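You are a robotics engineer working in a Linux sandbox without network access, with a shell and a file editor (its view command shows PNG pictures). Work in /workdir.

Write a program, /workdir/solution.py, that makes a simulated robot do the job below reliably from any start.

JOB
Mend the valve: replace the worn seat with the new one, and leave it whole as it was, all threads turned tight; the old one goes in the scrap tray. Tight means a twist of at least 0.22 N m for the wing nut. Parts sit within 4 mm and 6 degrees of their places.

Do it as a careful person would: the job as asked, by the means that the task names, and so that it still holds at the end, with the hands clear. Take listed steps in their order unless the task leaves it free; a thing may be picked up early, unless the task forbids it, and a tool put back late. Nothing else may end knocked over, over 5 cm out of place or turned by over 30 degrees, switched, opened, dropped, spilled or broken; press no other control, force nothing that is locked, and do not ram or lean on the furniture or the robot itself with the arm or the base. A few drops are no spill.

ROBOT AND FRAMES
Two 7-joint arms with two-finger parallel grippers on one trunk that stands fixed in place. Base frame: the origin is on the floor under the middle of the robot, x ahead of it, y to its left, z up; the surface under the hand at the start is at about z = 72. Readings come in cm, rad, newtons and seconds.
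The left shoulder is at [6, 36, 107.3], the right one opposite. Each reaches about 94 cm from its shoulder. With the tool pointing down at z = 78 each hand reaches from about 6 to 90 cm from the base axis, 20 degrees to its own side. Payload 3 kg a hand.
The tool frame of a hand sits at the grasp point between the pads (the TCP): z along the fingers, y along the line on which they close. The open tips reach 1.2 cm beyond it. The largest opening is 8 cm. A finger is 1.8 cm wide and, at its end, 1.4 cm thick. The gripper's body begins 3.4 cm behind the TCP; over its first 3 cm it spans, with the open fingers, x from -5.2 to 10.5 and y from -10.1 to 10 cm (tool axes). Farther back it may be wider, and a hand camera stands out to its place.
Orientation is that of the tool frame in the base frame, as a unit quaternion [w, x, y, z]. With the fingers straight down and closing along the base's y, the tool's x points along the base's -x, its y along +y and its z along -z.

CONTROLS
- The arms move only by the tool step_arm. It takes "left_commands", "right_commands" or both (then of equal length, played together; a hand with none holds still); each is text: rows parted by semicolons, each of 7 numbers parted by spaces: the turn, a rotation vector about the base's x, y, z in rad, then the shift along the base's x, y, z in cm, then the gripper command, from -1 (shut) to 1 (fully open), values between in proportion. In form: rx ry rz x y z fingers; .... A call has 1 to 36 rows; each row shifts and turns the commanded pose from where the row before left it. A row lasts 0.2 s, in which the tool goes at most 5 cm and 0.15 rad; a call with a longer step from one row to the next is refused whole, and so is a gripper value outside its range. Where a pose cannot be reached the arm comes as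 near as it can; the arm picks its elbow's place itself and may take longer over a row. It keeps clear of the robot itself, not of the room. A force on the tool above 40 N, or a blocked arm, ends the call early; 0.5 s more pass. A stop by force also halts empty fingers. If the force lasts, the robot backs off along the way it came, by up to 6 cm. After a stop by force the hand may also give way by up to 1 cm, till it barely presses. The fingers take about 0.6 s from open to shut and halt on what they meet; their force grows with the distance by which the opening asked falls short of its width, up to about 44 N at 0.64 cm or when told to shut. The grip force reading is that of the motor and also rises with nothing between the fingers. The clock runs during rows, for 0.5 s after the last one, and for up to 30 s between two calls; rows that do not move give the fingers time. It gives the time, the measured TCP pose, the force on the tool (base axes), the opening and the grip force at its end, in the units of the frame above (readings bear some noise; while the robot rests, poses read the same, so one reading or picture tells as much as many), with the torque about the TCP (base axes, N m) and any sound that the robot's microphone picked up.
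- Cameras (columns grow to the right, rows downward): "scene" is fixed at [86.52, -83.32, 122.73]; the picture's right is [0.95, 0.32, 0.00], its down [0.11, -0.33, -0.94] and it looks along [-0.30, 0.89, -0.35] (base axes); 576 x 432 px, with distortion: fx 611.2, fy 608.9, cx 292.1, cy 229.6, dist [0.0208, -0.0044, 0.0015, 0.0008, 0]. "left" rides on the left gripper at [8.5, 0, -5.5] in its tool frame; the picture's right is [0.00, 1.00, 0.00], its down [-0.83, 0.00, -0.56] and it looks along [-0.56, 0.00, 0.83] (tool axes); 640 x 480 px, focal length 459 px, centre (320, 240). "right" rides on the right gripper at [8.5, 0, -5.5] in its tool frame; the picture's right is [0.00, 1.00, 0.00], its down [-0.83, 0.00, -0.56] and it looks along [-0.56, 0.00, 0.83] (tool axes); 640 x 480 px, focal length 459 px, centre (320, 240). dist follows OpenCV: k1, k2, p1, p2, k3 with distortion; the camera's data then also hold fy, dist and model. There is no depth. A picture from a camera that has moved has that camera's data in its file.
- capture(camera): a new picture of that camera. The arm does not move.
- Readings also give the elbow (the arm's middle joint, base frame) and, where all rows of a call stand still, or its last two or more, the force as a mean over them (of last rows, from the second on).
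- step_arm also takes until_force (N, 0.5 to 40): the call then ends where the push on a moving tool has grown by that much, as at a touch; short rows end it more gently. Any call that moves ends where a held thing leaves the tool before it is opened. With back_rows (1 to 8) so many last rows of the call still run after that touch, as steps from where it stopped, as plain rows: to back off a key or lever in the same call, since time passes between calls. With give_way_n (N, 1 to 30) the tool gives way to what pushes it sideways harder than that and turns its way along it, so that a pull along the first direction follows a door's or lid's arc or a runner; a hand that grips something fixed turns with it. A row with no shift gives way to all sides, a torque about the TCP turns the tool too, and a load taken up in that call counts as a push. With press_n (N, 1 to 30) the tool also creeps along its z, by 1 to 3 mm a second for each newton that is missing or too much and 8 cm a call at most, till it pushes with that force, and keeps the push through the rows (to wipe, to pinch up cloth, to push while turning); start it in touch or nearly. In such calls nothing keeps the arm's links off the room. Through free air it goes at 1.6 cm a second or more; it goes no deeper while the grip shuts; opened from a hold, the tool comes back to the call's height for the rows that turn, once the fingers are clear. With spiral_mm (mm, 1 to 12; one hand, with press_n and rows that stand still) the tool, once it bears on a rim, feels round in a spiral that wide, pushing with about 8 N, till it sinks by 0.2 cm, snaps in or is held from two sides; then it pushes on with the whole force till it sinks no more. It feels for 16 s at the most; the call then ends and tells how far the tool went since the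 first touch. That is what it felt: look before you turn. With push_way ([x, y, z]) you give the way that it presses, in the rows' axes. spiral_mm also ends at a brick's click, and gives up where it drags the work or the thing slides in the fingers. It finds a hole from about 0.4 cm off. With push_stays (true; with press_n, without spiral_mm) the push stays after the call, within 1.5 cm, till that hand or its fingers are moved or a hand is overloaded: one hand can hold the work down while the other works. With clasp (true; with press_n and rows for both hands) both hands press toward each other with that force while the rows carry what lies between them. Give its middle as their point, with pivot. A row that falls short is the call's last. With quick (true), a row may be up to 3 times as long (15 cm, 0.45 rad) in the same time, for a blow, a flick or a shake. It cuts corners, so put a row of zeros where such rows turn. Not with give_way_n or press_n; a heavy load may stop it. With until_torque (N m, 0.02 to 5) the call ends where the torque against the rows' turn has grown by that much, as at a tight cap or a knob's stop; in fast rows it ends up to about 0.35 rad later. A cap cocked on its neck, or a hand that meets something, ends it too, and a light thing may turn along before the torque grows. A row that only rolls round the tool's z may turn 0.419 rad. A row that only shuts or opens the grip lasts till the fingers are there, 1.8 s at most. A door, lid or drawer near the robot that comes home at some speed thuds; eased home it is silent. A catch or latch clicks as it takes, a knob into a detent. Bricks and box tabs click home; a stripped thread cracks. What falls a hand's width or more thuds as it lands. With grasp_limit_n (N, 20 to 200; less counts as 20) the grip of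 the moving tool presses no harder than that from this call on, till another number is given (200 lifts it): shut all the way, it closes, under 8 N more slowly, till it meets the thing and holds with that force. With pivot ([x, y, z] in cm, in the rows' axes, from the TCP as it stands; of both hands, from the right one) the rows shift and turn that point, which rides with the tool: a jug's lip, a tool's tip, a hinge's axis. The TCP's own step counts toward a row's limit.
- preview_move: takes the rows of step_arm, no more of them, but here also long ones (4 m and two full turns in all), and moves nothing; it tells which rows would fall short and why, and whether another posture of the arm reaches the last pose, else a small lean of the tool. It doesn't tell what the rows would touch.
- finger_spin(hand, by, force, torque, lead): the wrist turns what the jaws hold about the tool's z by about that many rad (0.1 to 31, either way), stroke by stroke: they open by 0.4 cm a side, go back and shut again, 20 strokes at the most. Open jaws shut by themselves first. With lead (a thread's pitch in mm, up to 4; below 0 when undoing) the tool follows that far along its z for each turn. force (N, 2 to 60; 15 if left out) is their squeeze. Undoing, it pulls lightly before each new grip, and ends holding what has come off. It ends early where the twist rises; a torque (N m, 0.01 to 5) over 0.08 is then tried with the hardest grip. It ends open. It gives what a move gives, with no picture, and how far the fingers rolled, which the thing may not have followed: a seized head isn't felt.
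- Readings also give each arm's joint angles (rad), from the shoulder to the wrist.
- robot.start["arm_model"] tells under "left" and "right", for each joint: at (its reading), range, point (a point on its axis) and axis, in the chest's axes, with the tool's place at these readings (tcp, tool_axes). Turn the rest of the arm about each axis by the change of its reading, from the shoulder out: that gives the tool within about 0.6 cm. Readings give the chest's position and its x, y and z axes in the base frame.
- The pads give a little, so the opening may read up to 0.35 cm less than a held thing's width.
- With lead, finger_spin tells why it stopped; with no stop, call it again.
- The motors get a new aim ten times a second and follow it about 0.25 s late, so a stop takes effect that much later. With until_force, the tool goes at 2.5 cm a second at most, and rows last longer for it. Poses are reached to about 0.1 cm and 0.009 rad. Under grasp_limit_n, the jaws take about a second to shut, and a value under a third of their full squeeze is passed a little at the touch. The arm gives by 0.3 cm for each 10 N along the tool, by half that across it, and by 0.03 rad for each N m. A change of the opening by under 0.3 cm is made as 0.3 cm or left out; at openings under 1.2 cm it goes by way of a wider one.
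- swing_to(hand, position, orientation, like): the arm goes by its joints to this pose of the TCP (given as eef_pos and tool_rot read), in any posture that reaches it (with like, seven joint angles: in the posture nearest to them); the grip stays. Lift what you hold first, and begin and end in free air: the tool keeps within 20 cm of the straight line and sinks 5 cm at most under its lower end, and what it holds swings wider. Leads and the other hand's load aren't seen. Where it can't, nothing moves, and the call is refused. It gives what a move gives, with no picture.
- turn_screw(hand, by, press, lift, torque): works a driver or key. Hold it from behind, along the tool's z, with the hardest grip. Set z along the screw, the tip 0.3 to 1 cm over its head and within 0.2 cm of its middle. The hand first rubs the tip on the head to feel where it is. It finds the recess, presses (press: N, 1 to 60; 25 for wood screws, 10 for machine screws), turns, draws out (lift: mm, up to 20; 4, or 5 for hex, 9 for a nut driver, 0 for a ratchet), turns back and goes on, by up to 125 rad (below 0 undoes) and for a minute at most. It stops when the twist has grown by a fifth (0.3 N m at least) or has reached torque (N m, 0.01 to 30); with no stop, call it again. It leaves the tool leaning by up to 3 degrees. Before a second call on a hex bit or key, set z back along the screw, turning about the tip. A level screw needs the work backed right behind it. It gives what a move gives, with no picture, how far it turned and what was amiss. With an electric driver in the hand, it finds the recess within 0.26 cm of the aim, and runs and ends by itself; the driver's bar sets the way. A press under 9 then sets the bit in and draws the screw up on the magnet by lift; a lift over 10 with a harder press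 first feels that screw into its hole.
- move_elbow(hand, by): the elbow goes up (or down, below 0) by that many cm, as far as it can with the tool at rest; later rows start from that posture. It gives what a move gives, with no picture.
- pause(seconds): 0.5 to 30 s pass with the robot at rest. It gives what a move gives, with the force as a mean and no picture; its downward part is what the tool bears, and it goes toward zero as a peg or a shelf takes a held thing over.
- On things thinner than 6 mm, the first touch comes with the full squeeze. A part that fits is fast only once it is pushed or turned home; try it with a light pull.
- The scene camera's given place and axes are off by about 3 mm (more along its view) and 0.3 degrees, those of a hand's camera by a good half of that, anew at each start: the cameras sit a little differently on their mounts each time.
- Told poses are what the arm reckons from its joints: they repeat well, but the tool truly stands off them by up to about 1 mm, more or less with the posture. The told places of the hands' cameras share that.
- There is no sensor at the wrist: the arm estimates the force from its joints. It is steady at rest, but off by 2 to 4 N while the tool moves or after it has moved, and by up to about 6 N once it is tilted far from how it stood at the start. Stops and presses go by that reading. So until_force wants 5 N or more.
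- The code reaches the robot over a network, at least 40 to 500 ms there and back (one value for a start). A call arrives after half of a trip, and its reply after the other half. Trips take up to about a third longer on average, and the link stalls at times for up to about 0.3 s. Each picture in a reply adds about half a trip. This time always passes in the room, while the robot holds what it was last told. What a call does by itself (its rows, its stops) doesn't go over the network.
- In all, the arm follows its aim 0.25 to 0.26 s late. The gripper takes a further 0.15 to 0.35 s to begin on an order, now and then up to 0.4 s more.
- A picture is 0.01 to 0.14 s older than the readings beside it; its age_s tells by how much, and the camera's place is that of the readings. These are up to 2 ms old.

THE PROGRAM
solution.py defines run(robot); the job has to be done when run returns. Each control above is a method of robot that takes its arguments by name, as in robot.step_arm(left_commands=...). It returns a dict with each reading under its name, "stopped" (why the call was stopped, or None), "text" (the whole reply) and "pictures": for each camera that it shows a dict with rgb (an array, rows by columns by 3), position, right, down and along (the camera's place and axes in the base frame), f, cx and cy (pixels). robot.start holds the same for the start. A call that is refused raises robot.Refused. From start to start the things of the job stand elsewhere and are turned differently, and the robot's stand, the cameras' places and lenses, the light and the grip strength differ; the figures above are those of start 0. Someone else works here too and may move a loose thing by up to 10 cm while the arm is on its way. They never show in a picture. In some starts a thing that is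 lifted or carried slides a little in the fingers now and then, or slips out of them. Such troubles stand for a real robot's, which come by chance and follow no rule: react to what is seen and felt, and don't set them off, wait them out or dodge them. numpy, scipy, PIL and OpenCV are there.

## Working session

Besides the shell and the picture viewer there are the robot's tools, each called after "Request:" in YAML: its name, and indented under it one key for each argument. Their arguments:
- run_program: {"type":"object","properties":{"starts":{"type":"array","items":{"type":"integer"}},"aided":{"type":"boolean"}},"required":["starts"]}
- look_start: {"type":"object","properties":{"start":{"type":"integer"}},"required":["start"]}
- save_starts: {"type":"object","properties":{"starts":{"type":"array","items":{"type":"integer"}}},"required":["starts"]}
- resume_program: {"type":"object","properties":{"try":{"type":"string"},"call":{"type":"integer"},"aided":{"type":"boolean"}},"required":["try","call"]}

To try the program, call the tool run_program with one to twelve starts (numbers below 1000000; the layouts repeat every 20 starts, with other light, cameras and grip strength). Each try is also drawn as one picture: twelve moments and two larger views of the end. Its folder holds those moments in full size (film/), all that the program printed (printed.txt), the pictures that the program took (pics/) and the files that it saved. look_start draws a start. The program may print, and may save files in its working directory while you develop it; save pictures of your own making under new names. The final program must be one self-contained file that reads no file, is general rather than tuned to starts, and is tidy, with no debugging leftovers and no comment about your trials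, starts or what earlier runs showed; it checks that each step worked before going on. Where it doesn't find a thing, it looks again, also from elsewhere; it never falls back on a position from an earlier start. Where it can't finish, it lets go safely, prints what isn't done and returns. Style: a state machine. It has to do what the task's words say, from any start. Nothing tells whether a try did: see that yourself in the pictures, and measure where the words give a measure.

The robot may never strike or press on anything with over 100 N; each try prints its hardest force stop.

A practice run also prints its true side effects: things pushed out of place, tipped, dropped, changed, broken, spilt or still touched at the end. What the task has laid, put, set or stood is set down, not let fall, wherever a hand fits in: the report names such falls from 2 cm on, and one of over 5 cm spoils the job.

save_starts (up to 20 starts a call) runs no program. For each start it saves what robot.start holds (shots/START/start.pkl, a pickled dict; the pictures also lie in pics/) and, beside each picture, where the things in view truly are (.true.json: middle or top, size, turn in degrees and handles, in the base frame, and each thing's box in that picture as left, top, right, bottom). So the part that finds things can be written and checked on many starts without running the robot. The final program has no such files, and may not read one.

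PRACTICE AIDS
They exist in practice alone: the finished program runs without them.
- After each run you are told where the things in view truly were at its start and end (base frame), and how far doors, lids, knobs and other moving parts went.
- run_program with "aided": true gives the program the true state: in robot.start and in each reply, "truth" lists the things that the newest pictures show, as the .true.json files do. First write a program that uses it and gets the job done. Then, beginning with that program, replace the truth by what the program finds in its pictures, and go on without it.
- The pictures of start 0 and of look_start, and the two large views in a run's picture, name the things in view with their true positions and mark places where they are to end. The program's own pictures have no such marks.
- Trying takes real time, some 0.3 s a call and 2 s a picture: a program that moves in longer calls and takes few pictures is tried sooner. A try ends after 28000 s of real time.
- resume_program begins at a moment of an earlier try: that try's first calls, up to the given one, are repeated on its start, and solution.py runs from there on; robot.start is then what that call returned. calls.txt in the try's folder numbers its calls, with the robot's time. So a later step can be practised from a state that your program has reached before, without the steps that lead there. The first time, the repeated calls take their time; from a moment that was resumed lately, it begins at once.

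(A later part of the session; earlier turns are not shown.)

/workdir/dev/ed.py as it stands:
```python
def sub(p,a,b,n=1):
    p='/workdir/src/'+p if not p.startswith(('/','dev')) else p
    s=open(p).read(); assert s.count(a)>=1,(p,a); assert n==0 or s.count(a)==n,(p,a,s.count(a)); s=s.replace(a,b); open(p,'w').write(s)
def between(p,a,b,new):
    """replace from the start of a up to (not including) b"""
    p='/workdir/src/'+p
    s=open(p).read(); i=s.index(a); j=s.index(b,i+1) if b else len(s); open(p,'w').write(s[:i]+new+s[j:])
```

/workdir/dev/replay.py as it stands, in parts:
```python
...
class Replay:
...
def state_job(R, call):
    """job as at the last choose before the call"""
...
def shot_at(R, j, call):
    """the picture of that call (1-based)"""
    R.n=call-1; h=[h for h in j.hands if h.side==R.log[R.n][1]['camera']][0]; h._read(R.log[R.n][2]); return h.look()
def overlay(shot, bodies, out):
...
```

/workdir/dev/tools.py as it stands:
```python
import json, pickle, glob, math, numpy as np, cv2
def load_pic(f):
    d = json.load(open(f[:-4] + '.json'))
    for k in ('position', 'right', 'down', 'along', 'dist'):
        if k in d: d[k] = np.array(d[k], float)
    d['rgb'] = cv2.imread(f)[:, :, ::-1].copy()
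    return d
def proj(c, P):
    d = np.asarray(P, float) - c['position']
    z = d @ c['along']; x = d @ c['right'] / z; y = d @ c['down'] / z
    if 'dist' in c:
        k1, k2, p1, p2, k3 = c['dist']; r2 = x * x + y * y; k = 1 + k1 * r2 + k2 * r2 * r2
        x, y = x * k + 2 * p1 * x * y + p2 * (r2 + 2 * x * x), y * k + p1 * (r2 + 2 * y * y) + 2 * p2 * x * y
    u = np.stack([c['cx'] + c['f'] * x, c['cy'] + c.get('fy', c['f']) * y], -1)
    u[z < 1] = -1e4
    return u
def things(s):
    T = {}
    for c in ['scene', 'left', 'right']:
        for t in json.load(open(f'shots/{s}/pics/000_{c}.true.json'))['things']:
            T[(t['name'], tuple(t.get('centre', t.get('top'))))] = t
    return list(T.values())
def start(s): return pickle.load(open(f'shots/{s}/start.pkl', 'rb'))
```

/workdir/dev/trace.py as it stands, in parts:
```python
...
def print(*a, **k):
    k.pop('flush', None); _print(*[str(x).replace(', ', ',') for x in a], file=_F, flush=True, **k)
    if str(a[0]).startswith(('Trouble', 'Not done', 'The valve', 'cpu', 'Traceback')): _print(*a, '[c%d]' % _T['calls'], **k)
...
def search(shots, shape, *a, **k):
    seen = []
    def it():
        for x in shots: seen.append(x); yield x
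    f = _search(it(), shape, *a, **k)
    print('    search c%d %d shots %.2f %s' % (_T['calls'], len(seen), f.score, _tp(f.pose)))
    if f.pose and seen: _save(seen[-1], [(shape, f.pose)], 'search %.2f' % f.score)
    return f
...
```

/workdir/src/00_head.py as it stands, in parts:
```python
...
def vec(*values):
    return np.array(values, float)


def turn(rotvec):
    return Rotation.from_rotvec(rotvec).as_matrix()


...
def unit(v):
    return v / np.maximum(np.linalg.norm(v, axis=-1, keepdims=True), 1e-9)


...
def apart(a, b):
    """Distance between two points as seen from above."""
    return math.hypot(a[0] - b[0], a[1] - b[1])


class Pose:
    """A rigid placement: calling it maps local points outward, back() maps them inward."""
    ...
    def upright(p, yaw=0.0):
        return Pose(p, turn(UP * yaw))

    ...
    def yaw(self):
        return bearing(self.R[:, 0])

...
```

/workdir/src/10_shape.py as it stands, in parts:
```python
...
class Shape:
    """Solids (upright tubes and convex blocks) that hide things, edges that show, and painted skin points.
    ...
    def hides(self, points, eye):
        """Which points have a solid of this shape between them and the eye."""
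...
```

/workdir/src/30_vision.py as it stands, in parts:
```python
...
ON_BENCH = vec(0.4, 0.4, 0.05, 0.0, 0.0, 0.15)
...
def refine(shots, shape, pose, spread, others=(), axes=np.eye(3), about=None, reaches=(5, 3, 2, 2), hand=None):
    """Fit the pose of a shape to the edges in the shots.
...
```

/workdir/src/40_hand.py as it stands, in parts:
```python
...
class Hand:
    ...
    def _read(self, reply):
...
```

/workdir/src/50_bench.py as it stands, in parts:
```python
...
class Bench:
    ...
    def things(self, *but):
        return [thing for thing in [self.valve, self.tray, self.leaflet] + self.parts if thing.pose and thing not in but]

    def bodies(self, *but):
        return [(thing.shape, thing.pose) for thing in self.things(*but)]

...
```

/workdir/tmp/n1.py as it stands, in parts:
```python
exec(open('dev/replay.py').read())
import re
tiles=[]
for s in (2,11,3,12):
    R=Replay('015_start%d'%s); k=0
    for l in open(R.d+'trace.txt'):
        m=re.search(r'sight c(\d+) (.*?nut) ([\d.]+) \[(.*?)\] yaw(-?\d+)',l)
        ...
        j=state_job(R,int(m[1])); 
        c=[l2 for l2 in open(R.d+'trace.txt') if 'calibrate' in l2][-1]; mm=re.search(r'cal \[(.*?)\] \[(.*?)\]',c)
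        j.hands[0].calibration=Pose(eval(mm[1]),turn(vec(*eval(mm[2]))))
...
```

```bash
cd /workdir && python3 - <<'EOF'
import sys; sys.path.insert(0,'dev')
from ed import *
sub('dev/replay.py','h._read(R.log[R.n][2]); return',"h._read([l[2] for l in R.log[:R.n] if h.side+'_eef_pos' in l[2]][-1]); return")
EOF
python3 tmp/n1.py
```

```text
Traceback (most recent call last):
  File "/workdir/tmp/n1.py", line 21, in <module>
    cv2.imwrite('tmp/n1.jpg',np.vstack([np.hstack(tiles[i:i+4]) for i in range(0,8,4)]))
                             ~~~~~~~~~^^^^^^^^^^^^^^^^^^^^^^^^^^^^^^^^^^^^^^^^^^^^^^^^^
ValueError: all the input array dimensions except for the concatenation axis must match exactly, but along dimension 1, the array at index 0 has size 1800 and the array at index 1 has size 1350
```

View /workdir/tmp/n1.jpg

```text
The path /workdir/tmp/n1.jpg does not exist. Please provide a valid path.
```

```bash
cd /workdir && sed -i 's/for s in (2,11,3,12)/for s in (2,11,3,12,4)/' tmp/n1.py && python3 tmp/n1.py
```

```text
(no output)
```

View /workdir/tmp/n1.jpg

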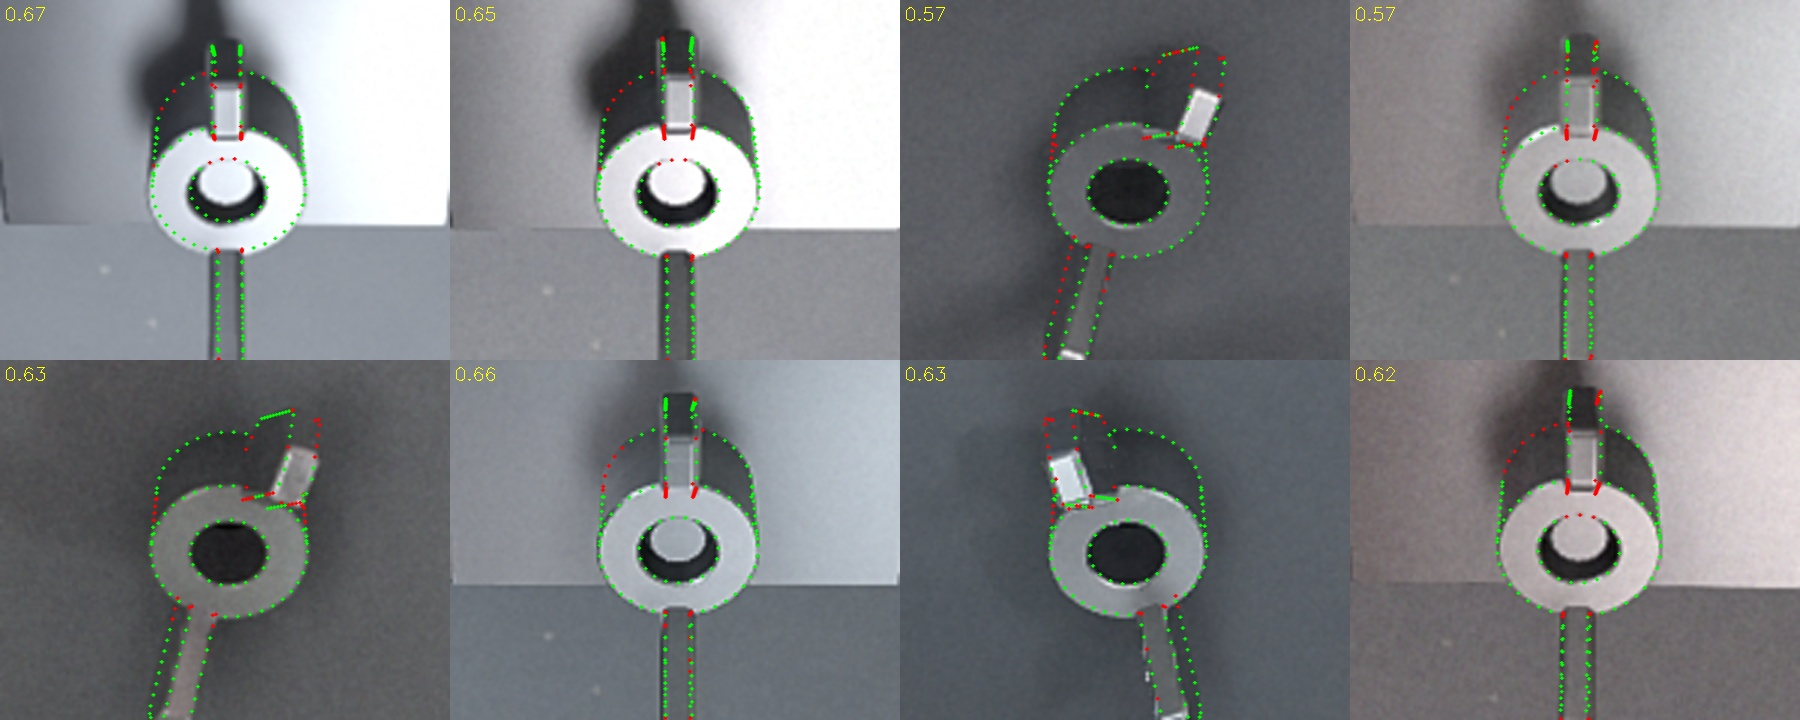

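```bash
cd /workdir && cat > tmp/n2.py <<'EOF'
exec(open('dev/replay.py').read())
import re,collections
D=collections.defaultdict(list)
old=Shape.outline
def new(self, eye):
    side = np.cross(self.tangents, eye - self.points)
    sine = (self.bulges / np.maximum(np.linalg.norm(side, axis=1), 1e-6)).clip(-1, 1)[:, None]
    out = self.bulges[:, None] * (np.sqrt(1 - sine ** 2) * unit(side) + sine * np.cross(unit(side), self.tangents))
    points = self.points + out
    shown = np.sum((unit(out) - 0.7 * self.facings) * self.facings, 1) >= 0
    shown &= np.linalg.norm(side, axis=1) > np.linalg.norm(eye - points, axis=1) * 0.8 * (0.618 * np.arange(len(points)) % 1)
    shown &= ~self.hides(points, eye)
    return points[shown], self.tangents[shown]
for s in (2,11,3,12,4,9):
    R=Replay('015_start%d'%s); L=open(R.d+'trace.txt').readlines()
    c=[l2 for l2 in L if 'calibrate' in l2][-1]; mm=re.search(r'cal \[(.*?)\] \[(.*?)\]',c)
    for l in L:
        m=re.search(r'sight c(\d+) (.*?) ([\d.]+) \[(.*?)\] yaw(-?\d+)',l)
        if not m or float(m[3])<0.3: continue
        j=state_job(R,int(m[1])); j.hands[0].calibration=Pose(eval(mm[1]),turn(vec(*eval(mm[2]))))
        sh=shot_at(R,j,int(m[1])); pose=Pose.upright(eval(m[4]),math.radians(int(m[5])))
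        th=[t for t in j.bench.things() if t.name==m[2]][0]
        r=[]
        for o in (old,new):
            Shape.outline=o; f=refine([sh],th.shape,pose,ON_BENCH,j.bench.bodies(th)); r.append(f)
        D[(m[2].replace('first ','').replace('second ',''),pose.p[2]>74)].append((r[0].score,r[1].score,apart(r[0].pose.p,r[1].pose.p)))
for k,v in sorted(D.items()):
    v=np.array(v); print(k,len(v),np.round(np.quantile(v[:,0],[0,0.5,1]),2),np.round(np.quantile(v[:,1],[0,0.5,1]),2),v[:,2].max().round(3))
EOF
python3 tmp/n2.py
```

```text
('barrel', np.False_) 10 [0.72 0.82 0.9 ] [0.72 0.81 0.9 ] 0.005
('barrel', np.True_) 10 [0.59 0.71 0.85] [0.6  0.71 0.84] 0.003
('cover', np.False_) 10 [0.82 0.87 0.92] [0.82 0.87 0.91] 0.004
('cover', np.True_) 10 [0.8  0.86 0.89] [0.8  0.86 0.89] 0.002
('new seat', np.False_) 5 [0.75 0.83 0.89] [0.75 0.83 0.89] 0.001
('new seat', np.True_) 5 [0.78 0.82 0.93] [0.78 0.82 0.93] 0.001
('poppet', np.False_) 9 [0.78 0.83 0.86] [0.8  0.83 0.85] 0.001
('poppet', np.True_) 10 [0.77 0.83 0.9 ] [0.77 0.83 0.9 ] 0.001
('scrap tray', np.False_) 5 [0.61 0.66 0.68] [0.61 0.66 0.68] 0.0
('stem guide', np.False_) 11 [0.77 0.83 0.87] [0.77 0.83 0.87] 0.002
('stem guide', np.True_) 10 [0.72 0.8  0.85] [0.72 0.8  0.85] 0.001
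('wing nut', np.False_) 21 [0.51 0.6  0.67] [0.58 0.68 0.75] 0.02
('wing nut', np.True_) 21 [0.54 0.61 0.72] [0.5  0.69 0.75] 0.024
('worn seat', np.False_) 10 [0.6  0.69 0.81] [0.6  0.69 0.81] 0.001
('worn seat', np.True_) 5 [0.65 0.73 0.82] [0.65 0.73 0.82] 0.001
```

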